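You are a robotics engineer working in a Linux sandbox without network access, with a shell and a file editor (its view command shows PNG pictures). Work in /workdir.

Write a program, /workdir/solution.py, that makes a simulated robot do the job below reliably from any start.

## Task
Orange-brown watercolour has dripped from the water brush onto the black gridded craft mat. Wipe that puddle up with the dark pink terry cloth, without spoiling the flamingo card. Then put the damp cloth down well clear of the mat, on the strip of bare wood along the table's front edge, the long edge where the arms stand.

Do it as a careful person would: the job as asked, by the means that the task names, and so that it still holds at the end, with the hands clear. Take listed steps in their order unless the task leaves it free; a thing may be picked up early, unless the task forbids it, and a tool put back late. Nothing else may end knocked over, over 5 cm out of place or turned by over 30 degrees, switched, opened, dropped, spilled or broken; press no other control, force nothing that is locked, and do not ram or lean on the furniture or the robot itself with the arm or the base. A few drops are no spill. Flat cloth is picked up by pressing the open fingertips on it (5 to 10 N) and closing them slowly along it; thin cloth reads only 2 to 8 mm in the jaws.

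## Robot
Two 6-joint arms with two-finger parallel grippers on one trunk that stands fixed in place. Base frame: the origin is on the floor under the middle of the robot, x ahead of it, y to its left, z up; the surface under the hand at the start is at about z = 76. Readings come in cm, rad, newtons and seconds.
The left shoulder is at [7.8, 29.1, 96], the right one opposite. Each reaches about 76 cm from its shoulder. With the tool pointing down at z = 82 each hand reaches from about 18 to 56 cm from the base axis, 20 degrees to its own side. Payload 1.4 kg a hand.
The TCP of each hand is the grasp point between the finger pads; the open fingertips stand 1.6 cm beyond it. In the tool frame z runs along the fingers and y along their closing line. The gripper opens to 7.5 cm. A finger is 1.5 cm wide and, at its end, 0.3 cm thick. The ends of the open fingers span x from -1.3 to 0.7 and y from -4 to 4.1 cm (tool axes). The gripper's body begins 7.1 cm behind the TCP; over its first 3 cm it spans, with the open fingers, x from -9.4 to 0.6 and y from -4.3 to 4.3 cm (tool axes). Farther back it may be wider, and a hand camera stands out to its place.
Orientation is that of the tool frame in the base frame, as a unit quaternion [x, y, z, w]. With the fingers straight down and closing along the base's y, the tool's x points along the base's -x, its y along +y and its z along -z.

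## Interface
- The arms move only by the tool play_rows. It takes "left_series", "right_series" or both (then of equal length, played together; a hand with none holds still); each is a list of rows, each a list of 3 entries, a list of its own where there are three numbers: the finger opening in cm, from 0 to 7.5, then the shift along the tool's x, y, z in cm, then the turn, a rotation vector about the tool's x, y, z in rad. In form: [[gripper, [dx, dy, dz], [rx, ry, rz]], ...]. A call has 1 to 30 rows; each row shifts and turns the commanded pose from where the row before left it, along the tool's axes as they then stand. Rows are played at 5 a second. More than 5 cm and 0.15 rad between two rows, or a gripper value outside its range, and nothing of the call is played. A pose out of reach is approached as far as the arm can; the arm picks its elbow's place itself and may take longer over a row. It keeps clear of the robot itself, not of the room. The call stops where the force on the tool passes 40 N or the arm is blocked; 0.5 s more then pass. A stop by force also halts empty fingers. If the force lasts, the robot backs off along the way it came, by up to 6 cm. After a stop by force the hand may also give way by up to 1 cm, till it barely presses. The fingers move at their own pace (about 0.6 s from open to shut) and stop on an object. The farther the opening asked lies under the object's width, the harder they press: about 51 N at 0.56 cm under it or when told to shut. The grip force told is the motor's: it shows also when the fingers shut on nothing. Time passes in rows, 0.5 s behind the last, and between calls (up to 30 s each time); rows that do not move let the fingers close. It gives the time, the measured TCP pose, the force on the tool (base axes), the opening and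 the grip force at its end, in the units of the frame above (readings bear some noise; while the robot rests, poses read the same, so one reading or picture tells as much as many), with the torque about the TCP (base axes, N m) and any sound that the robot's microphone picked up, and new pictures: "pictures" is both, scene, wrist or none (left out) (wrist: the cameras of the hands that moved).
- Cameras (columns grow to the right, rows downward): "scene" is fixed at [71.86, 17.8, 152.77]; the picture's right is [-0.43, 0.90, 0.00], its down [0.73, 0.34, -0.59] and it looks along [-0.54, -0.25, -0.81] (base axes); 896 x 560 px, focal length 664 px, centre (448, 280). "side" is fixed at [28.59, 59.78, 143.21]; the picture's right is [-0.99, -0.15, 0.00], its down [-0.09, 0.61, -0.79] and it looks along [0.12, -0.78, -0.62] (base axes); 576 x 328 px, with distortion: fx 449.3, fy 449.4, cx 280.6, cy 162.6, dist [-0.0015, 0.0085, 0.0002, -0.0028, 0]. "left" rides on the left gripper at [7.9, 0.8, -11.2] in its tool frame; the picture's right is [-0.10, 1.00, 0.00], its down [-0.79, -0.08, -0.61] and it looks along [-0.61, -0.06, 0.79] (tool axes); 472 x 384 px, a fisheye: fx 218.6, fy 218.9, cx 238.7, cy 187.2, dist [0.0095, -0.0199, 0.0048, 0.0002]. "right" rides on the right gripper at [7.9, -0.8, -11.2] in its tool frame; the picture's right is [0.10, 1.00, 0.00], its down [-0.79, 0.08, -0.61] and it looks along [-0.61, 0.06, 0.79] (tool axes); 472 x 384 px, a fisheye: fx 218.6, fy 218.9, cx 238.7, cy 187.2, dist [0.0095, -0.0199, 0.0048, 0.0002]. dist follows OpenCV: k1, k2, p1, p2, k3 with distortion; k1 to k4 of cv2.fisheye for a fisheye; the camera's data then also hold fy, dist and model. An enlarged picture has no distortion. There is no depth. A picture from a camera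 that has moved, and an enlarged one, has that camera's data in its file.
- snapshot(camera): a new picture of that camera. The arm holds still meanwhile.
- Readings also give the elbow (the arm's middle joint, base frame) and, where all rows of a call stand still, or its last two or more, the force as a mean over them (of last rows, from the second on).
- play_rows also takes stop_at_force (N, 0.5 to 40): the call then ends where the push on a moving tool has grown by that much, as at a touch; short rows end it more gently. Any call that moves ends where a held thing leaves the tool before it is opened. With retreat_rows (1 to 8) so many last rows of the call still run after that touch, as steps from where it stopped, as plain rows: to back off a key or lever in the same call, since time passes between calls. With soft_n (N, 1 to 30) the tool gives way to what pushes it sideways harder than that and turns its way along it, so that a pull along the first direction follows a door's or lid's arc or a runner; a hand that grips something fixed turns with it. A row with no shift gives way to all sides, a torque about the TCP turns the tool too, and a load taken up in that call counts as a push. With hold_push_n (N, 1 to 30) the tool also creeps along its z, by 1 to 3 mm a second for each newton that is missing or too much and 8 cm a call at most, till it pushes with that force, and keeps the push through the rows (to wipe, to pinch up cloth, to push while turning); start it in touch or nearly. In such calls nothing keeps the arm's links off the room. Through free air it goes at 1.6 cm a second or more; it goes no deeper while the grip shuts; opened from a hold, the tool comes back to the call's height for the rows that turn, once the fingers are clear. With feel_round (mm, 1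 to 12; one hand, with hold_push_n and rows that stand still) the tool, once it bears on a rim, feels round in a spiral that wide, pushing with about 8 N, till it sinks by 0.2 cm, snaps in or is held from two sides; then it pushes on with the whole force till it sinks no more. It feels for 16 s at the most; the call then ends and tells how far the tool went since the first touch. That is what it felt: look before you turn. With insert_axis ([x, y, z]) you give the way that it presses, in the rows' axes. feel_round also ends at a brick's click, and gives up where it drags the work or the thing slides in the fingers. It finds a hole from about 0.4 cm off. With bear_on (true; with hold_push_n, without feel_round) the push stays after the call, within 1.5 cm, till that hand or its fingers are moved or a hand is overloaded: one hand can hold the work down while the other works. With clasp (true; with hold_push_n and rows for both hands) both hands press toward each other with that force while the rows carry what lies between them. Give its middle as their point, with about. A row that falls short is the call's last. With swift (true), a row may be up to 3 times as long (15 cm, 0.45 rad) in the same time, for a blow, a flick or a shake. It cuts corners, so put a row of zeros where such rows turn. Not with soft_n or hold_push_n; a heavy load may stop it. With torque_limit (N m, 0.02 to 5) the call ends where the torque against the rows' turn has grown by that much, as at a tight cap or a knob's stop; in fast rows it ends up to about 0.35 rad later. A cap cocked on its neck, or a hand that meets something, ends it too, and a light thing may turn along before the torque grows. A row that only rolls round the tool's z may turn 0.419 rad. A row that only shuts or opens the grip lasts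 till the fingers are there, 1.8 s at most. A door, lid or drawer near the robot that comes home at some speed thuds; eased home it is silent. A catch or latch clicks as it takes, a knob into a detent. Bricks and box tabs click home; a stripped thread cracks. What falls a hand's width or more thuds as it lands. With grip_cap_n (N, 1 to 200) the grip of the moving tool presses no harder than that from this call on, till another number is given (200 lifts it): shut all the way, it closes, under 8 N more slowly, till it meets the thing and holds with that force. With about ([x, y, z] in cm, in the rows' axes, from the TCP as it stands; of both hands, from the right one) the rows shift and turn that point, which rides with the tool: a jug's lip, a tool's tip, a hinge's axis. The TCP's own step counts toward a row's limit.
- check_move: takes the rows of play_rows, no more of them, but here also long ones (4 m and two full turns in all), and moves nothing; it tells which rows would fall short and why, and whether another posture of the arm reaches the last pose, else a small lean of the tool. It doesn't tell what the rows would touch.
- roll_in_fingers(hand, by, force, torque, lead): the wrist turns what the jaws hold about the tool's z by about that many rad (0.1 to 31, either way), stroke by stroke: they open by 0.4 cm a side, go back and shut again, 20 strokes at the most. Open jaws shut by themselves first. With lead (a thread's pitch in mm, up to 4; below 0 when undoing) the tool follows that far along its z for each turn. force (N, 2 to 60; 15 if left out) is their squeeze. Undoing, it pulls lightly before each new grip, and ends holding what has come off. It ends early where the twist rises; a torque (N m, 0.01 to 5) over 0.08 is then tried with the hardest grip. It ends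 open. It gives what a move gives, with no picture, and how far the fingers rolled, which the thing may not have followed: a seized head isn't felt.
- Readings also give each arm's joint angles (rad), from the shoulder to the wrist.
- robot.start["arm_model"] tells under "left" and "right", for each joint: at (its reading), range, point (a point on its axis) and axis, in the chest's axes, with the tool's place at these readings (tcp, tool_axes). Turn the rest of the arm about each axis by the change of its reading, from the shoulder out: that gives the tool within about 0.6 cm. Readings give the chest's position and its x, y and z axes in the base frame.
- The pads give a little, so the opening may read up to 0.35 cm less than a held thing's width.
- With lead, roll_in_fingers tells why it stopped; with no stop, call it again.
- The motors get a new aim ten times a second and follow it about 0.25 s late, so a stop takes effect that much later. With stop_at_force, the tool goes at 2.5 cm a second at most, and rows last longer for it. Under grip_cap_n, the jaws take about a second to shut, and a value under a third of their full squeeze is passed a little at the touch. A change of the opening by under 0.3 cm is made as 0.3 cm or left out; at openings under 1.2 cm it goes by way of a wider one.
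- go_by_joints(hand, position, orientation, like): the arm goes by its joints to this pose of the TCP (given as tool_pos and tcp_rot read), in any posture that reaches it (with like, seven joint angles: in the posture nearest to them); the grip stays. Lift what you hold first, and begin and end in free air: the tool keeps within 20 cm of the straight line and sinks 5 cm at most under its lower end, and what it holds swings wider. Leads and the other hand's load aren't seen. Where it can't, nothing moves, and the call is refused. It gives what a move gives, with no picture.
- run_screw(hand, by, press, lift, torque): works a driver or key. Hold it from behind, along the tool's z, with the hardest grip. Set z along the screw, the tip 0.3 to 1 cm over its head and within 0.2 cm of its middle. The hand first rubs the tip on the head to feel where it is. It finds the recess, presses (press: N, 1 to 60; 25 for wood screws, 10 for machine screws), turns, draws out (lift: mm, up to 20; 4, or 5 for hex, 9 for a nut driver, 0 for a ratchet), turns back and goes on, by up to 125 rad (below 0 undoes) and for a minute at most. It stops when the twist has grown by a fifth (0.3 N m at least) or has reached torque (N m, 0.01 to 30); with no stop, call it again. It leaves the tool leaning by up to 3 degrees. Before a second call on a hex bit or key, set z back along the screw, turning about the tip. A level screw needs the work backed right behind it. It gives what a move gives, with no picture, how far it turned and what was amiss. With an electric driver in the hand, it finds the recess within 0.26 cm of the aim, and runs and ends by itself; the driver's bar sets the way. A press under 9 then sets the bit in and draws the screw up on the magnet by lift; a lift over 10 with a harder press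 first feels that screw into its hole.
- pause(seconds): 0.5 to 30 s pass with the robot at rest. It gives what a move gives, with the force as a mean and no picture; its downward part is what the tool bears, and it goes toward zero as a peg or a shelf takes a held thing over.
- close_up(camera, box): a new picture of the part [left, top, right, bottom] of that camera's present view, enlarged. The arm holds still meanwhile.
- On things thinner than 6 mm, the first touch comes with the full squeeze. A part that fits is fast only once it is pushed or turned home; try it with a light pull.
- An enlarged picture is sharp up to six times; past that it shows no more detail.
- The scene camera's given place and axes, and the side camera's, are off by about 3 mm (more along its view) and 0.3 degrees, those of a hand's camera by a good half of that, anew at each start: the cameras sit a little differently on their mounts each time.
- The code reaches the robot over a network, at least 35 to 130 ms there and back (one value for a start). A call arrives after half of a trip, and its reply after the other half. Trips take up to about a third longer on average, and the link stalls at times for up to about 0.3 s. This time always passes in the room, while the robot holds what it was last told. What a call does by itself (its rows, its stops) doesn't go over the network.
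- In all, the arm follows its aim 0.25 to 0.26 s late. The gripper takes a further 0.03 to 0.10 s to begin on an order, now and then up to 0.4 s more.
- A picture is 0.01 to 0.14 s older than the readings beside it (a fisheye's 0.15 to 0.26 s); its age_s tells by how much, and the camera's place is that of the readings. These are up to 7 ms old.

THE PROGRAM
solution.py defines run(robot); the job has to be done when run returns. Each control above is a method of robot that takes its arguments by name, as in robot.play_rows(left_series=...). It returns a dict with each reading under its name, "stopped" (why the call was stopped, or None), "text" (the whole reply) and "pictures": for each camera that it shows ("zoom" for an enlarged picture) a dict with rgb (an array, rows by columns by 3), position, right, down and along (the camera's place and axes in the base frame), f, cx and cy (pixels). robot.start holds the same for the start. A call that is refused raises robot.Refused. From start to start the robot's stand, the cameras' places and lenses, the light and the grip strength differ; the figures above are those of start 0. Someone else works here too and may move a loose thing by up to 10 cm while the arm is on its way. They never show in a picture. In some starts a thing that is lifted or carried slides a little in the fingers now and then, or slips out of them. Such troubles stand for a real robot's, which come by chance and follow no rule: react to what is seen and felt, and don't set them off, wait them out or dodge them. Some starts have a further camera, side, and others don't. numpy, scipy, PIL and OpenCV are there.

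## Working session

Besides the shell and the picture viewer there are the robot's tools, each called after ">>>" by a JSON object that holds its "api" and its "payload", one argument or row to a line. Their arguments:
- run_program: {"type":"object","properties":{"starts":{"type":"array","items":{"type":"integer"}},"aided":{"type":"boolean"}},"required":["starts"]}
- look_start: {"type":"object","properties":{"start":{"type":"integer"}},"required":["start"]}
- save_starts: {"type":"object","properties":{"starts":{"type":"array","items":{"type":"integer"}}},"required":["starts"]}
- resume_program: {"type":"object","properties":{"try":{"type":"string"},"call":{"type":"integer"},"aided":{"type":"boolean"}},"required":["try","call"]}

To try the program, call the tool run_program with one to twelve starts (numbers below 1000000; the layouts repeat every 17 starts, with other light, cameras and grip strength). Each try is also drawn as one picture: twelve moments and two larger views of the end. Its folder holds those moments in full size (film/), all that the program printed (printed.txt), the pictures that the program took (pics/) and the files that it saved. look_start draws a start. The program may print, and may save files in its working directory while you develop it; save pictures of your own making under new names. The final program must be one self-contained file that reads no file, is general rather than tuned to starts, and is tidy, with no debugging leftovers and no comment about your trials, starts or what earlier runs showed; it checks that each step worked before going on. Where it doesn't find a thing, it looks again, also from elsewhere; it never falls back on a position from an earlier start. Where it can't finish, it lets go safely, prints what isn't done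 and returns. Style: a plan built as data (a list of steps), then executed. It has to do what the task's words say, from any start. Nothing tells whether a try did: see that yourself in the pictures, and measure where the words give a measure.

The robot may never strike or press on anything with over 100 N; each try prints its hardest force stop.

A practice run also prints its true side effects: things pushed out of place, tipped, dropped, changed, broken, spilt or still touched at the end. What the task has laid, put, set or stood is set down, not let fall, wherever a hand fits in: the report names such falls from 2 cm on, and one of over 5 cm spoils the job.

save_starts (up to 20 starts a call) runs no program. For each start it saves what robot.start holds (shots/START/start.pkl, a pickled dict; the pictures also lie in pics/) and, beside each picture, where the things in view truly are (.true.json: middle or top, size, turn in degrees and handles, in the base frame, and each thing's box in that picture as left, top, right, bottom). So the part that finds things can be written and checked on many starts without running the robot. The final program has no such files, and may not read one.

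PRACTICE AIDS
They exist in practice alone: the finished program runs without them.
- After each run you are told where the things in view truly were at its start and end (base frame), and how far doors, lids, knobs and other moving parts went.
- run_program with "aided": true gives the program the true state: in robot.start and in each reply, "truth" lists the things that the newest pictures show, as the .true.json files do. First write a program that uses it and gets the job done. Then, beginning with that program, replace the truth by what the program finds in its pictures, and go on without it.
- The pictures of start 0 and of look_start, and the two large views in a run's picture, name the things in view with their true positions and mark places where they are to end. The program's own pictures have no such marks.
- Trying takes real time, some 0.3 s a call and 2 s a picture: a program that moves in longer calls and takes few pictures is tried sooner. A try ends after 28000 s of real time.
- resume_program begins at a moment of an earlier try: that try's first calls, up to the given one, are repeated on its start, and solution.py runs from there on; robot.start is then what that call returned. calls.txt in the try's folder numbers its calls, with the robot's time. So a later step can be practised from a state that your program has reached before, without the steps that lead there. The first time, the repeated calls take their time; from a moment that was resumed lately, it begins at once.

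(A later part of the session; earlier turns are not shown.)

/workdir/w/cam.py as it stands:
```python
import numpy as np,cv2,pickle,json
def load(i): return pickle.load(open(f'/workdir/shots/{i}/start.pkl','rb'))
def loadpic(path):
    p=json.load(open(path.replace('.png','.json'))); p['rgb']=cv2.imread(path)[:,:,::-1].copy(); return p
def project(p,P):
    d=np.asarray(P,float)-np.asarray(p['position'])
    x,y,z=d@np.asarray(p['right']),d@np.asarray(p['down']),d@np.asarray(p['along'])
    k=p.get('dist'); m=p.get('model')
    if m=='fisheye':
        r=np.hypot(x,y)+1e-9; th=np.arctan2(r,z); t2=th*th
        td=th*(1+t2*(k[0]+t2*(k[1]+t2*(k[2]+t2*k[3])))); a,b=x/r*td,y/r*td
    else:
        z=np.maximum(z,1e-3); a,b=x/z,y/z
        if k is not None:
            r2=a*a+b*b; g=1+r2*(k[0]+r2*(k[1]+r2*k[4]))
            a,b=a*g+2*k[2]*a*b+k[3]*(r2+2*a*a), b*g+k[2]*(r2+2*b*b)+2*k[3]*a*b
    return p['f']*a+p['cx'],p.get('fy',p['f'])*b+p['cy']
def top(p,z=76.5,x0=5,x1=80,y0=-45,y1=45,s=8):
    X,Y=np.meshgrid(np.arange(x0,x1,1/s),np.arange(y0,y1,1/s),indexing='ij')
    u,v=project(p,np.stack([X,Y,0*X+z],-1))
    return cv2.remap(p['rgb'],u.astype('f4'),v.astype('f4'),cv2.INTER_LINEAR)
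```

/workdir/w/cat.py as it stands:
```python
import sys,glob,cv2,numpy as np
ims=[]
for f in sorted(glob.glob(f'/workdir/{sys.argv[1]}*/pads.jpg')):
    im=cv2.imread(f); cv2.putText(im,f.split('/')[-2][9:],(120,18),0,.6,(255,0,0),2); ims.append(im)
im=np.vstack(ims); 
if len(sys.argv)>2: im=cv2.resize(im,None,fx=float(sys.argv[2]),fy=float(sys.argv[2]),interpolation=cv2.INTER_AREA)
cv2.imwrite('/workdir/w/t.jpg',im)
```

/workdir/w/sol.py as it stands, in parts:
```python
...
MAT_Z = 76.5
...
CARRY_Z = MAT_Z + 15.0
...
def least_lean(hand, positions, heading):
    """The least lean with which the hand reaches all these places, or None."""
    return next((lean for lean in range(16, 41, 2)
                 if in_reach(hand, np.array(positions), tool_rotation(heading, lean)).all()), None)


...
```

>>> {"api": "run_program", "payload": {
  "starts": [25,27,28,29,30,34,35,37]
}}

```text
start 25: the program ran to its end; ended at 77 s after 75 calls; force stops 0; side effects: none; picture: runs/009_start25/film.png
truly, at the start (base frame, cm): terry cloth middle [59.4, -1.8, 77.2], its own corners [[60.6, 7.7, 76.8], [57.9, -6.9, 76.8], [58.1, -15.2, 77.2], [55.5, 5.9, 78.1]], 52% lying open; table front strip top [27.5, 8.0, 76.0], turned -90.0 degrees; water brush middle [46.4, 13.1, 77.2], turned 147.0 degrees; brush head middle [52.0, 17.2, 77.2], turned 151.0 degrees; pen cap middle [49.6, 25.0, 77.1], turned -103.0 degrees; pen cap middle [50.6, 26.1, 77.1], turned 74.0 degrees; pen cap middle [48.6, 29.6, 77.1], turned -105.0 degrees; pen cap middle [51.0, 27.5, 77.1], turned -95.0 degrees; pen cap middle [50.3, 30.4, 77.1], turned 72.0 degrees; melon brush pen middle [54.9, 23.6, 77.0], turned -103.0 degrees; flamingo card middle [56.9, 15.2, 76.5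], its own corners [[50.7, 18.5, 76.5], [51.8, 10.3, 76.5], [63.0, 11.9, 76.5], [61.9, 20.0, 76.5]], 100% lying open; harbour brush pen middle [53.9, 28.0, 77.0], turned -105.0 degrees; rosehip brush pen middle [56.0, 24.7, 77.0], turned 74.0 degrees; foxglove brush pen middle [56.3, 26.0, 77.0], turned -95.0 degrees; lagoon brush pen middle [55.6, 28.7, 77.0], turned 72.0 degrees; glass craft mat middle [60.0, 7.9, 76.2], turned -90.0 degrees
truly, at the end (base frame, cm): terry cloth middle [28.3, 6.5, 77.8], its own corners [[24.9, 11.8, 76.3], [25.7, 5.5, 76.3], [27.0, -3.3, 76.6], [24.4, 6.9, 78.1]], 32% lying open; table front strip top [27.5, 8.0, 76.0], turned -90.0 degrees; sponge middle [48.0, -27.5, 77.6]; pen cap middle [48.6, 29.6, 77.1], turned -105.0 degrees; pen cap middle [49.6, 25.0, 77.1], turned -103.0 degrees; water brush middle [46.4, 13.1, 77.2], turned 147.0 degrees; pen cap middle [50.6, 26.1, 77.1], turned 74.0 degrees; pen cap middle [50.3, 30.4, 77.1], turned 72.0 degrees; pen cap middle [51.0, 27.5, 77.1], turned -95.0 degrees; blank white card middle [46.7, -11.6, 76.5], its own corners [[42.5, -17.2, 76.5], [50.7, -17.3, 76.5], [50.9, -6.0, 76.5], [42.7, -5.9, 76.5]], 100% lying open; brush head middle [52.0, 17.2, 77.2], turned 151.0 degrees; harbour brush pen middle [53.9, 28.0, 77.0], turned -105.0 degrees; blue card middle [48.5, 43.5, 76.0], its own corners [[42.6, 47.2, 76.0], [43.1, 39.0, 76.0], [54.4, 39.8, 76.0], [53.9, 48.0, 76.0]], 100% lying open; melon brush pen middle [54.9, 23.6, 77.0], turned -103.0 degrees
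Done.

start 27: the program ran to its end; ended at 70 s after 74 calls; force stops 0; side effects: none; picture: runs/009_start27/film.png
truly, at the start (base frame, cm): terry cloth middle [54.4, -6.8, 77.2], its own corners [[55.6, 2.7, 76.8], [52.9, -11.9, 76.8], [53.1, -20.2, 77.2], [50.4, 0.9, 78.1]], 52% lying open; table front strip top [22.5, 3.0, 76.0], turned -90.0 degrees; blank white card middle [41.7, -16.6, 76.5], its own corners [[37.5, -22.2, 76.5], [45.7, -22.3, 76.5], [45.9, -11.0, 76.5], [37.7, -10.9, 76.5]], 100% lying open; water brush middle [41.4, 8.1, 77.2], turned 147.0 degrees; brush head middle [47.0, 12.2, 77.2], turned 151.0 degrees; sponge middle [43.0, -32.5, 77.6]; flamingo card middle [51.9, 10.2, 76.5], its own corners [[45.7, 13.5, 76.5], [46.8, 5.4, 76.5], [58.0, 6.9, 76.5], [56.9, 15.0, 76.5]], 100% lying open; melon brush pen middle [49.9, 18.6, 77.0], turned -103.0 degrees; harbour brush pen middle [48.9, 23.0, 77.0], turned -105.0 degrees; rosehip brush pen middle [50.9, 19.7, 77.0], turned 74.0 degrees; foxglove brush pen middle [51.3, 21.0, 77.0], turned -95.0 degrees; lagoon brush pen middle [50.6, 23.8, 77.0], turned 72.0 degrees; ink mixing dish middle [55.5, -28.5, 77.3], turned -90.0 degrees; glass craft mat middle [55.0, 2.9, 76.2], turned -90.0 degrees; blue card middle [43.5, 38.5, 76.0], its own corners [[37.6, 42.2, 76.0], [38.1, 34.0, 76.0], [49.4, 34.8, 76.0], [48.9, 43.0, 76.0]], 100% lying open; water brush cap middle [56.0, 31.5, 78.0], turned -90.0 degrees
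truly, at the end (base frame, cm): terry cloth middle [23.5, 3.0, 77.7], its own corners [[22.3, 8.7, 76.3], [22.1, -2.0, 78.7], [21.6, -8.9, 76.5], [19.1, 9.8, 78.7]], 33% lying open; table front strip top [22.5, 3.0, 76.0], turned -90.0 degrees; sponge middle [43.0, -32.5, 77.6]; blank white card middle [41.7, -16.6, 76.5], its own corners [[37.5, -22.2, 76.5], [45.7, -22.3, 76.5], [45.9, -11.0, 76.5], [37.7, -10.9, 76.5]], 100% lying open; blue card middle [43.5, 38.5, 76.0], its own corners [[37.6, 42.2, 76.0], [38.1, 34.0, 76.0], [49.4, 34.8, 76.0], [48.9, 43.0, 76.0]], 100% lying open; water brush middle [41.4, 8.1, 77.2], turned 147.0 degrees; harbour brush pen middle [48.9, 23.0, 77.0], turned -105.0 degrees; brush head middle [47.0, 12.2, 77.2], turned 151.0 degrees; lagoon brush pen middle [50.6, 23.8, 77.0], turned 72.0 degrees; melon brush pen middle [49.9, 18.6, 77.0], turned -103.0 degrees; rosehip brush pen middle [50.9, 19.7, 77.0], turned 74.0 degrees; foxglove brush pen middle [51.3, 21.0, 77.0], turned -95.0 degrees; gift box lid middle [43.5, 53.0, 78.8], turned -94.0 degrees; ink mixing dish middle [55.5, -28.5, 77.3], turned -90.0 degrees; flamingo card middle [51.9, 10.2, 76.5], its own corners [[45.7, 13.5, 76.5], [46.8, 5.4, 76.5], [58.0, 6.9, 76.5], [56.9, 15.0, 76.5]], 100% lying open
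Done.

start 28: the program ran to its end; ended at 72 s after 75 calls; force stops 0; side effects: none; picture: runs/009_start28/film.png
truly, at the start (base frame, cm): terry cloth middle [59.4, -1.8, 77.2], its own corners [[60.6, 7.7, 76.8], [57.9, -6.9, 76.8], [58.1, -15.2, 77.2], [55.5, 5.9, 78.1]], 52% lying open; table front strip top [27.5, 8.0, 76.0], turned -90.0 degrees; blank white card middle [46.7, -11.6, 76.5], its own corners [[42.5, -17.2, 76.5], [50.7, -17.3, 76.5], [50.9, -6.0, 76.5], [42.7, -5.9, 76.5]], 100% lying open; sponge middle [48.0, -27.5, 77.6]; water brush middle [46.4, 13.1, 77.2], turned 147.0 degrees; brush head middle [52.0, 17.2, 77.2], turned 151.0 degrees; pen cap middle [49.6, 25.0, 77.1], turned -103.0 degrees; ink mixing dish middle [60.5, -23.5, 77.3], turned -90.0 degrees; pen cap middle [50.6, 26.1, 77.1], turned 74.0 degrees; pen cap middle [48.6, 29.6, 77.1], turned -105.0 degrees; pen cap middle [51.0, 27.5, 77.1], turned -95.0 degrees; pen cap middle [50.3, 30.4, 77.1], turned 72.0 degrees; melon brush pen middle [54.9, 23.6, 77.0], turned -103.0 degrees; flamingo card middle [56.9, 15.2, 76.5], its own corners [[50.7, 18.5, 76.5], [51.8, 10.3, 76.5], [63.0, 11.9, 76.5], [61.9, 20.0, 76.5]], 100% lying open; harbour brush pen middle [53.9, 28.0, 77.0], turned -105.0 degrees; rosehip brush pen middle [56.0, 24.7, 77.0], turned 74.0 degrees
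truly, at the end (base frame, cm): terry cloth middle [27.6, 7.2, 78.1], its own corners [[26.0, 10.7, 76.4], [23.8, 6.0, 76.3], [25.7, -2.1, 76.5], [23.9, 9.0, 76.3]], 27% lying open; table front strip top [27.5, 8.0, 76.0], turned -90.0 degrees; sponge middle [48.0, -27.5, 77.6]; pen cap middle [48.6, 29.6, 77.1], turned -105.0 degrees; pen cap middle [49.6, 25.0, 77.1], turned -103.0 degrees; water brush middle [46.4, 13.1, 77.2], turned 147.0 degrees; pen cap middle [50.6, 26.1, 77.1], turned 74.0 degrees; pen cap middle [50.3, 30.4, 77.1], turned 72.0 degrees; pen cap middle [51.0, 27.5, 77.1], turned -95.0 degrees; blank white card middle [46.7, -11.6, 76.5], its own corners [[42.5, -17.2, 76.5], [50.7, -17.3, 76.5], [50.9, -6.0, 76.5], [42.7, -5.9, 76.5]], 100% lying open; brush head middle [52.0, 17.2, 77.2], turned 151.0 degrees; harbour brush pen middle [53.9, 28.0, 77.0], turned -105.0 degrees; blue card middle [48.5, 43.5, 76.0], its own corners [[42.6, 47.2, 76.0], [43.1, 39.0, 76.0], [54.4, 39.8, 76.0], [53.9, 48.0, 76.0]], 100% lying open; melon brush pen middle [54.9, 23.6, 77.0], turned -103.0 degrees; lagoon brush pen middle [55.6, 28.7, 77.0], turned 72.0 degrees
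Done.

start 29: the program ran to its end; ended at 116 s after 118 calls; force stops 0; side effects: none; picture: runs/009_start29/film.png
truly, at the start (base frame, cm): terry cloth middle [54.4, -6.8, 77.2], its own corners [[55.6, 2.7, 76.8], [52.9, -11.9, 76.8], [53.1, -20.2, 77.2], [50.4, 0.9, 78.1]], 52% lying open; table front strip top [22.5, 3.0, 76.0], turned -90.0 degrees; blank white card middle [41.7, -16.6, 76.5], its own corners [[37.5, -22.2, 76.5], [45.7, -22.3, 76.5], [45.9, -11.0, 76.5], [37.7, -10.9, 76.5]], 100% lying open; sponge middle [43.0, -32.5, 77.6]; ink mixing dish middle [55.5, -28.5, 77.3], turned -90.0 degrees; water brush middle [41.4, 8.1, 77.2], turned 147.0 degrees; brush head middle [47.0, 12.2, 77.2], turned 151.0 degrees; pen cap middle [44.6, 20.0, 77.1], turned -103.0 degrees; glass craft mat middle [55.0, 2.9, 76.2], turned -90.0 degrees; pen cap middle [43.6, 24.6, 77.1], turned -105.0 degrees; flamingo card middle [51.9, 10.2, 76.5], its own corners [[45.7, 13.5, 76.5], [46.8, 5.4, 76.5], [58.0, 6.9, 76.5], [56.9, 15.0, 76.5]], 100% lying open; melon brush pen middle [49.9, 18.6, 77.0], turned -103.0 degrees; harbour brush pen middle [48.9, 23.0, 77.0], turned -105.0 degrees; rosehip brush pen middle [50.9, 19.7, 77.0], turned 74.0 degrees; foxglove brush pen middle [51.3, 21.0, 77.0], turned -95.0 degrees; lagoon brush pen middle [50.6, 23.8, 77.0], turned 72.0 degrees
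truly, at the end (base frame, cm): terry cloth middle [23.9, 3.7, 77.7], its own corners [[24.1, 9.2, 76.3], [22.4, -0.8, 79.1], [18.8, -6.0, 76.5], [19.7, 10.0, 78.6]], 33% lying open; table front strip top [22.5, 3.0, 76.0], turned -90.0 degrees; sponge middle [43.0, -32.5, 77.6]; blank white card middle [41.7, -16.6, 76.5], its own corners [[37.5, -22.2, 76.5], [45.7, -22.3, 76.5], [45.9, -11.0, 76.5], [37.7, -10.9, 76.5]], 100% lying open; pen cap middle [45.3, 25.4, 77.1], turned 72.0 degrees; blue card middle [43.5, 38.5, 76.0], its own corners [[37.6, 42.2, 76.0], [38.1, 34.0, 76.0], [49.4, 34.8, 76.0], [48.9, 43.0, 76.0]], 100% lying open; water brush middle [41.4, 8.1, 77.2], turned 147.0 degrees; harbour brush pen middle [48.9, 23.0, 77.0], turned -105.0 degrees; brush head middle [47.0, 12.2, 77.2], turned 151.0 degrees; lagoon brush pen middle [50.6, 23.8, 77.0], turned 72.0 degrees; melon brush pen middle [49.9, 18.6, 77.0], turned -103.0 degrees; rosehip brush pen middle [50.9, 19.7, 77.0], turned 74.0 degrees; foxglove brush pen middle [51.3, 21.0, 77.0], turned -95.0 degrees; ink mixing dish middle [55.5, -28.5, 77.3], turned -90.0 degrees; gift box lid middle [43.5, 53.0, 78.8], turned -94.0 degrees
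truly, parts that move: heat tool switch slides from 0 (shut) to 8 (open) mm: 0 at the start, 0 to 0 on the way, 0 at the end
Done.

start 30: the program ran to its end; ended at 72 s after 74 calls; force stops 0; side effects: none; picture: runs/009_start30/film.png
truly, at the start (base frame, cm): terry cloth middle [59.4, -1.8, 77.2], its own corners [[60.6, 7.7, 76.8], [57.9, -6.9, 76.8], [58.1, -15.2, 77.2], [55.5, 5.9, 78.1]], 52% lying open; table front strip top [27.5, 8.0, 76.0], turned -90.0 degrees; water brush middle [46.4, 13.1, 77.2], turned 147.0 degrees; blank white card middle [46.7, -11.6, 76.5], its own corners [[42.5, -17.2, 76.5], [50.7, -17.3, 76.5], [50.9, -6.0, 76.5], [42.7, -5.9, 76.5]], 100% lying open; brush head middle [52.0, 17.2, 77.2], turned 151.0 degrees; pen cap middle [49.6, 25.0, 77.1], turned -103.0 degrees; sponge middle [48.0, -27.5, 77.6]; pen cap middle [50.6, 26.1, 77.1], turned 74.0 degrees; pen cap middle [48.6, 29.6, 77.1], turned -105.0 degrees; pen cap middle [51.0, 27.5, 77.1], turned -95.0 degrees; pen cap middle [50.3, 30.4, 77.1], turned 72.0 degrees; flamingo card middle [56.9, 15.2, 76.5], its own corners [[50.7, 18.5, 76.5], [51.8, 10.3, 76.5], [63.0, 11.9, 76.5], [61.9, 20.0, 76.5]], 100% lying open; melon brush pen middle [54.9, 23.6, 77.0], turned -103.0 degrees; harbour brush pen middle [53.9, 28.0, 77.0], turned -105.0 degrees; rosehip brush pen middle [56.0, 24.7, 77.0], turned 74.0 degrees; foxglove brush pen middle [56.3, 26.0, 77.0], turned -95.0 degrees
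truly, at the end (base frame, cm): terry cloth middle [28.3, 8.2, 77.9], its own corners [[25.5, 12.8, 76.3], [26.5, 6.3, 76.3], [25.6, 1.4, 76.4], [22.4, 11.5, 77.9]], 29% lying open; table front strip top [27.5, 8.0, 76.0], turned -90.0 degrees; sponge middle [48.0, -27.5, 77.6]; pen cap middle [48.6, 29.6, 77.1], turned -105.0 degrees; pen cap middle [49.6, 25.0, 77.1], turned -103.0 degrees; water brush middle [46.4, 13.1, 77.2], turned 147.0 degrees; pen cap middle [50.6, 26.1, 77.1], turned 74.0 degrees; pen cap middle [50.3, 30.4, 77.1], turned 72.0 degrees; pen cap middle [51.0, 27.5, 77.1], turned -95.0 degrees; blank white card middle [46.7, -11.6, 76.5], its own corners [[42.5, -17.2, 76.5], [50.7, -17.3, 76.5], [50.9, -6.0, 76.5], [42.7, -5.9, 76.5]], 100% lying open; brush head middle [52.0, 17.2, 77.2], turned 151.0 degrees; harbour brush pen middle [53.9, 28.0, 77.0], turned -105.0 degrees; blue card middle [48.5, 43.5, 76.0], its own corners [[42.6, 47.2, 76.0], [43.1, 39.0, 76.0], [54.4, 39.8, 76.0], [53.9, 48.0, 76.0]], 100% lying open; melon brush pen middle [54.9, 23.6, 77.0], turned -103.0 degrees; lagoon brush pen middle [55.6, 28.7, 77.0], turned 72.0 degrees; rosehip brush pen middle [56.0, 24.7, 77.0], turned 74.0 degrees
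Done.

start 34: the program ran to its end; ended at 76 s after 74 calls; force stops 0; side effects: none; picture: runs/009_start34/film.png
truly, at the start (base frame, cm): terry cloth middle [54.4, -1.8, 77.2], its own corners [[55.6, 7.7, 76.8], [52.9, -6.9, 76.8], [53.1, -15.2, 77.2], [50.5, 5.9, 78.1]], 52% lying open; table front strip top [22.5, 8.0, 76.0], turned -90.0 degrees; water brush middle [41.4, 13.1, 77.2], turned 147.0 degrees; blank white card middle [41.7, -11.6, 76.5], its own corners [[37.5, -17.2, 76.5], [45.7, -17.3, 76.5], [45.9, -6.0, 76.5], [37.7, -5.9, 76.5]], 100% lying open; brush head middle [47.0, 17.2, 77.2], turned 151.0 degrees; pen cap middle [44.6, 25.0, 77.1], turned -103.0 degrees; sponge middle [43.0, -27.5, 77.6]; pen cap middle [45.6, 26.1, 77.1], turned 74.0 degrees; pen cap middle [46.0, 27.5, 77.1], turned -95.0 degrees; flamingo card middle [51.9, 15.2, 76.5], its own corners [[45.7, 18.5, 76.5], [46.8, 10.4, 76.5], [58.0, 11.9, 76.5], [56.9, 20.0, 76.5]], 100% lying open; melon brush pen middle [49.9, 23.6, 77.0], turned -103.0 degrees; harbour brush pen middle [48.9, 28.0, 77.0], turned -105.0 degrees; rosehip brush pen middle [51.0, 24.7, 77.0], turned 74.0 degrees; glass craft mat middle [55.0, 7.9, 76.2], turned -90.0 degrees; foxglove brush pen middle [51.3, 26.0, 77.0], turned -95.0 degrees; lagoon brush pen middle [50.6, 28.8, 77.0], turned 72.0 degrees
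truly, at the end (base frame, cm): terry cloth middle [24.2, 2.4, 77.6], its own corners [[23.1, 9.7, 76.3], [23.5, -2.3, 77.6], [17.4, -4.3, 76.6], [20.9, 7.9, 78.0]], 34% lying open; table front strip top [22.5, 8.0, 76.0], turned -90.0 degrees; sponge middle [43.0, -27.5, 77.6]; water brush middle [41.4, 13.1, 77.2], turned 147.0 degrees; blank white card middle [41.7, -11.6, 76.5], its own corners [[37.5, -17.2, 76.5], [45.7, -17.3, 76.5], [45.9, -6.0, 76.5], [37.7, -5.9, 76.5]], 100% lying open; brush head middle [47.0, 17.2, 77.2], turned 151.0 degrees; harbour brush pen middle [48.9, 28.0, 77.0], turned -105.0 degrees; melon brush pen middle [49.9, 23.6, 77.0], turned -103.0 degrees; lagoon brush pen middle [50.6, 28.8, 77.0], turned 72.0 degrees; blue card middle [43.5, 43.5, 76.0], its own corners [[37.6, 47.2, 76.0], [38.1, 39.0, 76.0], [49.4, 39.8, 76.0], [48.9, 48.0, 76.0]], 100% lying open; rosehip brush pen middle [51.0, 24.7, 77.0], turned 74.0 degrees; foxglove brush pen middle [51.3, 26.0, 77.0], turned -95.0 degrees; flamingo card middle [51.9, 15.2, 76.5], its own corners [[45.7, 18.5, 76.5], [46.8, 10.4, 76.5], [58.0, 11.9, 76.5], [56.9, 20.0, 76.5]], 100% lying open; ink mixing dish middle [55.5, -23.5, 77.3], turned -90.0 degrees
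truly, parts that move: heat tool switch slides from 0 (shut) to 8 (open) mm: 0 at the start, 0 to 0 on the way, 0 at the end
Done.

start 35: the program ran to its end; ended at 86 s after 74 calls; force stops 0; side effects: none; picture: runs/009_start35/film.png
truly, at the start (base frame, cm): terry cloth middle [54.4, -6.8, 77.2], its own corners [[55.6, 2.7, 76.8], [52.9, -11.9, 76.8], [53.1, -20.2, 77.2], [50.4, 0.9, 78.1]], 52% lying open; table front strip top [22.5, 3.0, 76.0], turned -90.0 degrees; blank white card middle [41.7, -16.6, 76.5], its own corners [[37.5, -22.2, 76.5], [45.7, -22.3, 76.5], [45.9, -11.0, 76.5], [37.7, -10.9, 76.5]], 100% lying open; sponge middle [43.0, -32.5, 77.6]; water brush middle [41.4, 8.1, 77.2], turned 147.0 degrees; brush head middle [47.0, 12.2, 77.2], turned 151.0 degrees; pen cap middle [44.6, 20.0, 77.1], turned -103.0 degrees; pen cap middle [45.6, 21.1, 77.1], turned 74.0 degrees; ink mixing dish middle [55.5, -28.5, 77.3], turned -90.0 degrees; pen cap middle [46.0, 22.5, 77.1], turned -95.0 degrees; pen cap middle [43.6, 24.6, 77.1], turned -105.0 degrees; flamingo card middle [51.9, 10.2, 76.5], its own corners [[45.7, 13.5, 76.5], [46.8, 5.4, 76.5], [58.0, 6.9, 76.5], [56.9, 15.0, 76.5]], 100% lying open; melon brush pen middle [49.9, 18.6, 77.0], turned -103.0 degrees; pen cap middle [45.3, 25.4, 77.1], turned 72.0 degrees; harbour brush pen middle [48.9, 23.0, 77.0], turned -105.0 degrees; rosehip brush pen middle [50.9, 19.7, 77.0], turned 74.0 degrees
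truly, at the end (base frame, cm): terry cloth middle [24.6, 2.7, 77.9], its own corners [[20.9, 6.9, 76.3], [24.2, 1.6, 76.3], [20.0, -2.8, 76.3], [19.1, 6.8, 78.1]], 30% lying open; table front strip top [22.5, 3.0, 76.0], turned -90.0 degrees; sponge middle [43.0, -32.5, 77.6]; pen cap middle [43.6, 24.6, 77.1], turned -105.0 degrees; blank white card middle [41.7, -16.6, 76.5], its own corners [[37.5, -22.2, 76.5], [45.7, -22.3, 76.5], [45.9, -11.0, 76.5], [37.7, -10.9, 76.5]], 100% lying open; pen cap middle [45.3, 25.4, 77.1], turned 72.0 degrees; pen cap middle [44.6, 20.0, 77.1], turned -103.0 degrees; pen cap middle [45.6, 21.1, 77.1], turned 74.0 degrees; pen cap middle [46.0, 22.5, 77.1], turned -95.0 degrees; blue card middle [43.5, 38.5, 76.0], its own corners [[37.6, 42.2, 76.0], [38.1, 34.0, 76.0], [49.4, 34.8, 76.0], [48.9, 43.0, 76.0]], 100% lying open; water brush middle [41.4, 8.1, 77.2], turned 147.0 degrees; harbour brush pen middle [48.9, 23.0, 77.0], turned -105.0 degrees; brush head middle [47.0, 12.2, 77.2], turned 151.0 degrees; lagoon brush pen middle [50.6, 23.8, 77.0], turned 72.0 degrees; melon brush pen middle [49.9, 18.6, 77.0], turned -103.0 degrees; rosehip brush pen middle [50.9, 19.7, 77.0], turned 74.0 degrees
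truly, parts that move: heat tool switch slides from 0 (shut) to 8 (open) mm: 0 at the start, 0 to 0 on the way, 0 at the end
Done.

start 37: the program ran to its end; ended at 71 s after 74 calls; force stops 0; side effects: none; picture: runs/009_start37/film.png
truly, at the start (base frame, cm): terry cloth middle [54.4, -1.8, 77.2], its own corners [[55.6, 7.7, 76.8], [52.9, -6.9, 76.8], [53.1, -15.2, 77.2], [50.4, 5.9, 78.1]], 52% lying open; table front strip top [22.5, 8.0, 76.0], turned -90.0 degrees; water brush middle [41.4, 13.1, 77.2], turned 147.0 degrees; pen cap middle [44.6, 25.0, 77.1], turned -103.0 degrees; brush head middle [47.0, 17.2, 77.2], turned 151.0 degrees; pen cap middle [45.6, 26.1, 77.1], turned 74.0 degrees; blank white card middle [41.7, -11.6, 76.5], its own corners [[37.5, -17.2, 76.5], [45.7, -17.3, 76.5], [45.9, -6.0, 76.5], [37.7, -5.9, 76.5]], 100% lying open; pen cap middle [43.6, 29.6, 77.1], turned -105.0 degrees; pen cap middle [46.0, 27.5, 77.1], turned -95.0 degrees; pen cap middle [45.3, 30.4, 77.1], turned 72.0 degrees; melon brush pen middle [49.9, 23.6, 77.0], turned -103.0 degrees; harbour brush pen middle [48.8, 28.0, 77.0], turned -105.0 degrees; rosehip brush pen middle [50.9, 24.8, 77.0], turned 74.0 degrees; flamingo card middle [51.9, 15.2, 76.5], its own corners [[45.7, 18.5, 76.5], [46.8, 10.4, 76.5], [58.0, 11.9, 76.5], [56.9, 20.0, 76.5]], 100% lying open; foxglove brush pen middle [51.3, 26.0, 77.0], turned -95.0 degrees; lagoon brush pen middle [50.6, 28.8, 77.0], turned 72.0 degrees
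truly, at the end (base frame, cm): terry cloth middle [24.3, 8.8, 78.1], its own corners [[23.3, 13.5, 76.3], [22.7, 5.9, 76.3], [21.6, 2.4, 76.3], [19.2, 14.9, 78.3]], 27% lying open; table front strip top [22.5, 8.0, 76.0], turned -90.0 degrees; sponge middle [43.0, -27.5, 77.6]; pen cap middle [43.6, 29.6, 77.1], turned -105.0 degrees; pen cap middle [44.6, 25.0, 77.1], turned -103.0 degrees; pen cap middle [45.6, 26.1, 77.1], turned 74.0 degrees; pen cap middle [45.3, 30.4, 77.1], turned 72.0 degrees; water brush middle [41.4, 13.1, 77.2], turned 147.0 degrees; pen cap middle [46.0, 27.5, 77.1], turned -95.0 degrees; blank white card middle [41.7, -11.6, 76.5], its own corners [[37.5, -17.2, 76.5], [45.7, -17.3, 76.5], [45.9, -6.0, 76.5], [37.7, -5.9, 76.5]], 100% lying open; brush head middle [47.0, 17.2, 77.2], turned 151.0 degrees; harbour brush pen middle [48.8, 28.0, 77.0], turned -105.0 degrees; melon brush pen middle [49.9, 23.6, 77.0], turned -103.0 degrees; lagoon brush pen middle [50.6, 28.8, 77.0], turned 72.0 degrees; rosehip brush pen middle [50.9, 24.8, 77.0], turned 74.0 degrees; blue card middle [43.5, 43.5, 76.0], its own corners [[37.6, 47.2, 76.0], [38.1, 39.0, 76.0], [49.4, 39.8, 76.0], [48.9, 48.0, 76.0]], 100% lying open
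truly, parts that move: heat tool switch slides from 0 (shut) to 8 (open) mm: 0 at the start, 0 to 0 on the way, 0 at the end
Done.
```

```bash
cd /workdir; cat > w/sum.sh <<'E'
for d in /workdir/runs/$1*; do echo "== ${d##*_} side=$(ls $d/pics | grep -c 000_side.png) $(grep choose_pinch $d/log.txt | cut -c20- | tr '\n' ' ')"; echo "  rooms $(grep -o 'room [-0-9.]*' $d/log.txt | cut -c6- | tr '\n' ' ')"; grep ^stain $d/log.txt | sed 's/^/  /'; grep "push=5" $d/log.txt | sed 's/^/  /'; done
E
bash w/sum.sh 009; python3 w/cat.py runs/009_start2
```

```text
== start25 side=1 hand='right', place=array([60., -2.]), heading=55, lean=36) 
  rooms 1.8 1.3 0.5 1.5 0.5 1.2 0.2 1.5 
  stain max 0.008 [0.0, 0.0, 0.0, 0.0, 0.0] seen 190.25
  19.2 r n=27 push=5 pos=[61.26, -0.62, 78.29] F=[2.4, 1.0, 8.1] op=0.81 gf=31.8  
== start27 side=1 hand='right', place=array([54. , -7.5]), heading=85, lean=20) 
  rooms 4.5 1.8 1.8 1.2 1.6 1.8 1.0 0.0 
  stain max 0.021 [2.3, 0.2, 0.0, 0.0, 0.0] seen 190.3125
  16.9 r n=27 push=5 pos=[54.52, -6.86, 78.51] F=[-0.4, -0.7, 7.4] op=0.88 gf=36.7  
== start28 side=1 hand='right', place=array([59.5, -2. ]), heading=60, lean=36) 
  rooms 0.2 0.0 0.0 1.0 0.0 1.0 0.0 0.2 
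  stain max 0.009 [0.0, 0.0, 0.0, 0.0, 0.0] seen 187.0
  18.4 r n=27 push=5 pos=[61.11, -0.41, 78.44] F=[0.7, 0.9, 7.2] op=0.84 gf=35.1  
== start29 side=1 hand='right', place=array([54., -7.]), heading=85, lean=24) 
  rooms 5.0 2.3 1.9 1.8 2.2 0.8 3.0 0.8 2.7 0.5 2.8 1.2 3.0 1.2 2.6 1.0 
  stain max 0.049 [13.4, 5.6, 2.2, 0.0, 0.0] seen 193.75
  stain max 0.008 [0.0, 0.0, 0.0, 0.0, 0.0] seen 193.75
  23.0 r n=27 push=5 pos=[54.67, -5.99, 78.51] F=[-2.0, -1.3, 7.4] op=0.84 gf=44.3  
== start30 side=1 hand='right', place=array([59., -2.]), heading=65, lean=36) 
  rooms 2.2 1.5 1.0 1.2 1.0 1.0 0.9 1.2 
  stain max 0.005 [0.0, 0.0, 0.0, 0.0, 0.0] seen 188.375
  18.0 r n=27 push=5 pos=[59.94, -0.4, 79.14] F=[3.4, 1.4, 8.0] op=0.78 gf=40.6  
== start34 side=1 hand='right', place=array([54., -2.]), heading=80, lean=28) 
  rooms 2.2 1.0 1.8 1.2 1.8 0.8 1.5 0.0 
  stain max 0.016 [1.2, 0.0, 0.0, 0.0, 0.0] seen 182.1875
  22.4 r n=27 push=5 pos=[55.0, -0.55, 78.8] F=[2.8, 1.9, 8.3] op=0.76 gf=33.5  
== start35 side=1 hand='right', place=array([55. , -7.5]), heading=85, lean=24) 
  rooms 2.5 1.0 1.8 0.5 1.3 0.3 1.6 0.2 
  stain max 0.014 [1.2, 0.0, 0.0, 0.0, 0.0] seen 191.0
  30.7 r n=27 push=5 pos=[55.92, -6.52, 78.38] F=[-1.4, -0.7, 8.3] op=0.8 gf=15.2  
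== start37 side=1 hand='right', place=array([55. , -2.5]), heading=85, lean=32) 
  rooms 2.2 2.5 2.0 2.0 1.2 1.8 1.6 2.1 
  stain max 0.010 [0.1, 0.0, 0.0, 0.0, 0.0] seen 192.8125
  17.4 r n=27 push=5 pos=[55.6, -1.11, 78.58] F=[2.9, 1.3, 7.6] op=0.78 gf=36.7  
```

View /workdir/w/t.jpg

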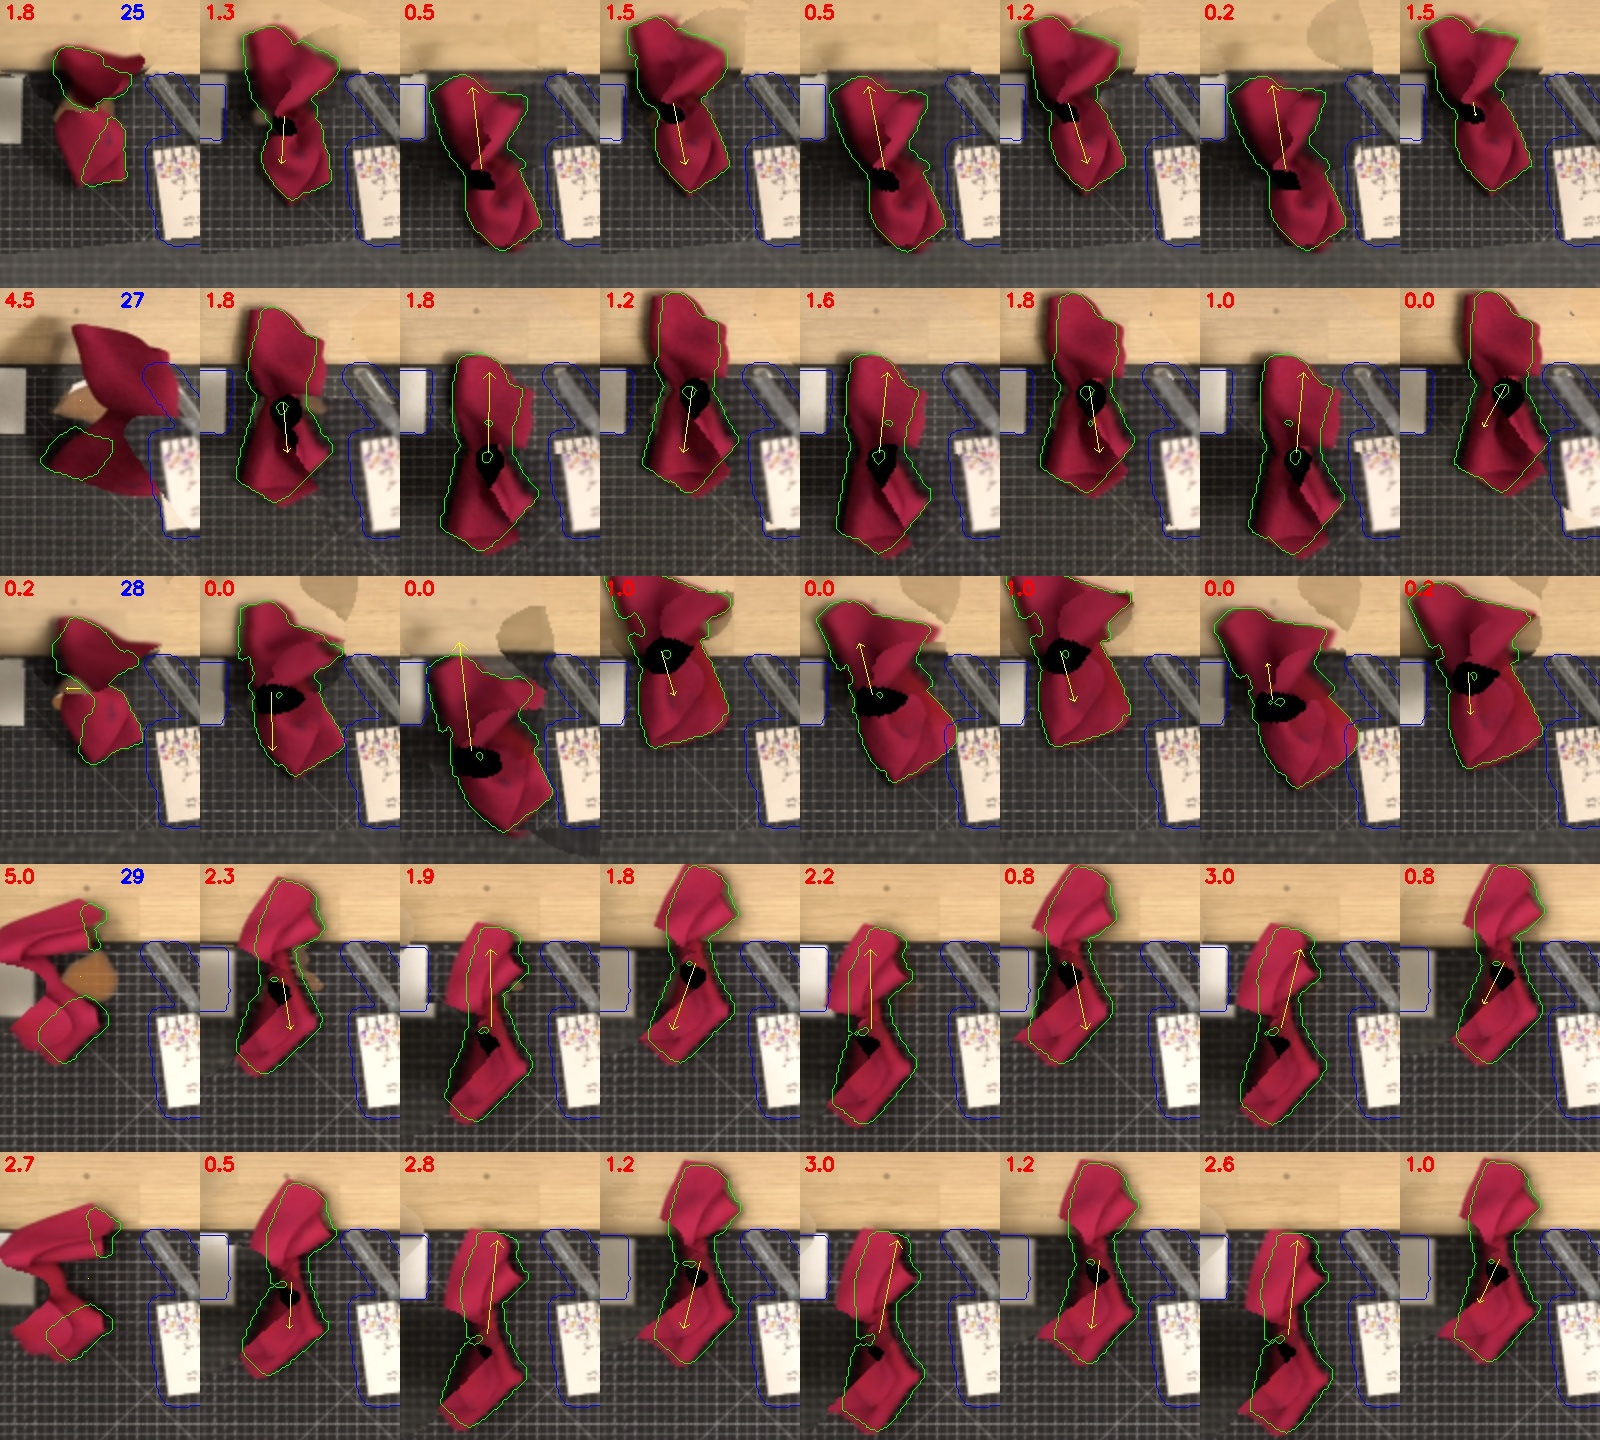

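```bash
cd /workdir; python3 w/cat.py runs/009_start3; cd w; python3 -c "
from sol import *
for x,y in ((53.5,1),(53,-1),(51.5,0),(48,0)):
  print(x,y,[(h,least_lean('right',[[x,y,MAT_Z+5]],h),least_lean('right',[[x,y,MAT_Z+3]],h)) for h in (0,-8,-16,-24,-32)])
print([(h,least_lean('right',[[47,0,CARRY_Z]],h)) for h in (0,-8,-16,-24,-32)])
"
```

```text
53.5 1 [(0, 26, 24), (-8, 28, 26), (-16, 30, 30), (-24, 34, 34), (-32, None, None)]
53 -1 [(0, 22, 20), (-8, 22, 22), (-16, 24, 24), (-24, 28, 26), (-32, 32, 30)]
51.5 0 [(0, 20, 18), (-8, 20, 20), (-16, 22, 20), (-24, 24, 24), (-32, 30, 28)]
48 0 [(0, 16, 16), (-8, 16, 16), (-16, 16, 16), (-24, 16, 16), (-32, 16, 16)]
[(0, 18), (-8, 20), (-16, 20), (-24, 24), (-32, 28)]
```

View /workdir/w/t.jpg

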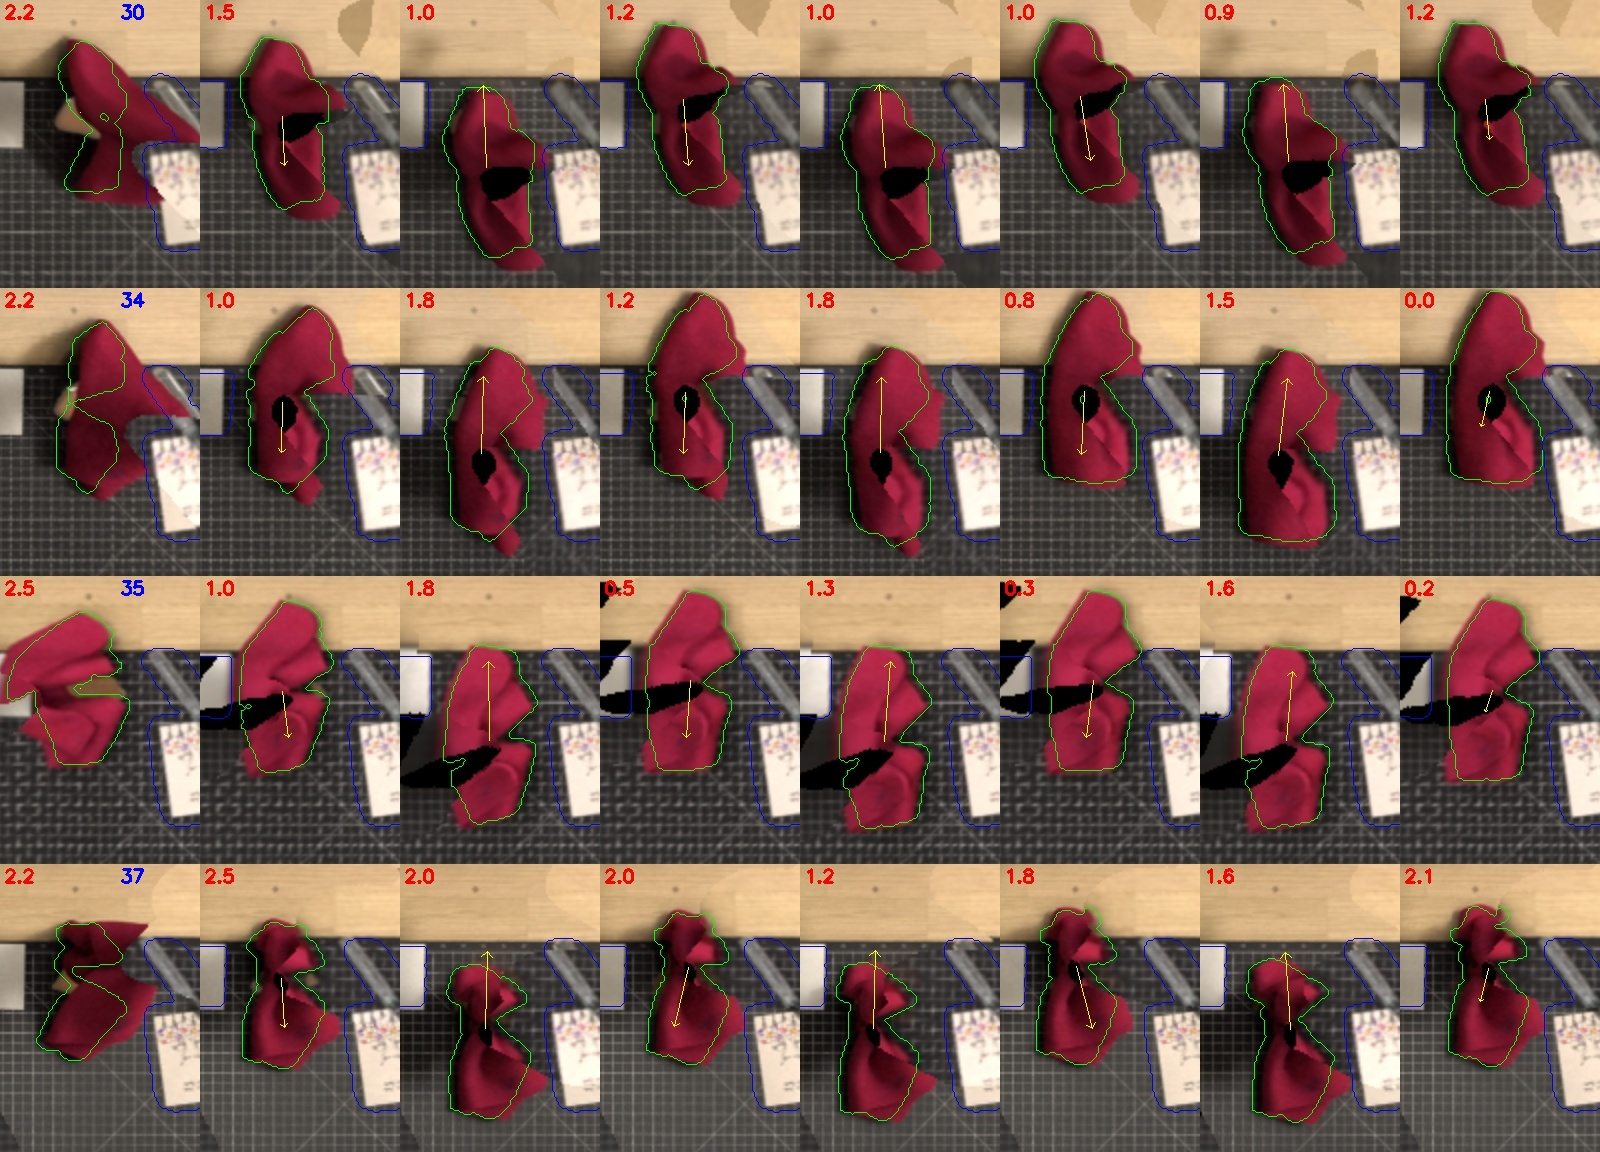

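```bash
cd /workdir/w; cat > ba.py <<'E'
# before/after of the work area, from the fixed camera that sees the flamingo card best
import sys,glob,cv2,numpy as np
from cam import *
ims=[]
for d in sorted(glob.glob(f'/workdir/runs/{sys.argv[1]}*')):
    n=int(d.split('start')[1]); m=n%17
    dx=5 if m in (2,5,8,11,13,14,15,16) else 0; dy=-5 if m in (1,4,7,10,12) else 0
    best=None
    for cam in ('scene','side'):
        fs=sorted(glob.glob(f'{d}/pics/*_{cam}.png'))
        if len(fs)<3: continue
        pair=[top(loadpic(f),76.5,11+dx,61+dx,-12+dy,22+dy,7).copy() for f in (fs[1],fs[-1])]
        s=(pair[1].sum(-1)>0).mean()+0.03*(cam=='scene')
        if best is None or s>best[0]: best=(s,pair)
    cv2.putText(best[1][0],str(n),(4,60),0,.7,(0,0,255),2); ims.append(np.hstack(best[1]))
ims+=[ims[0]*0]*(-len(ims)%4)
cv2.imwrite('t.jpg',np.vstack([np.hstack(ims[i:i+4]) for i in range(0,len(ims),4)])[:,:,::-1],[1,92])
E
python3 ba.py 009
```

```text
(no output)
```

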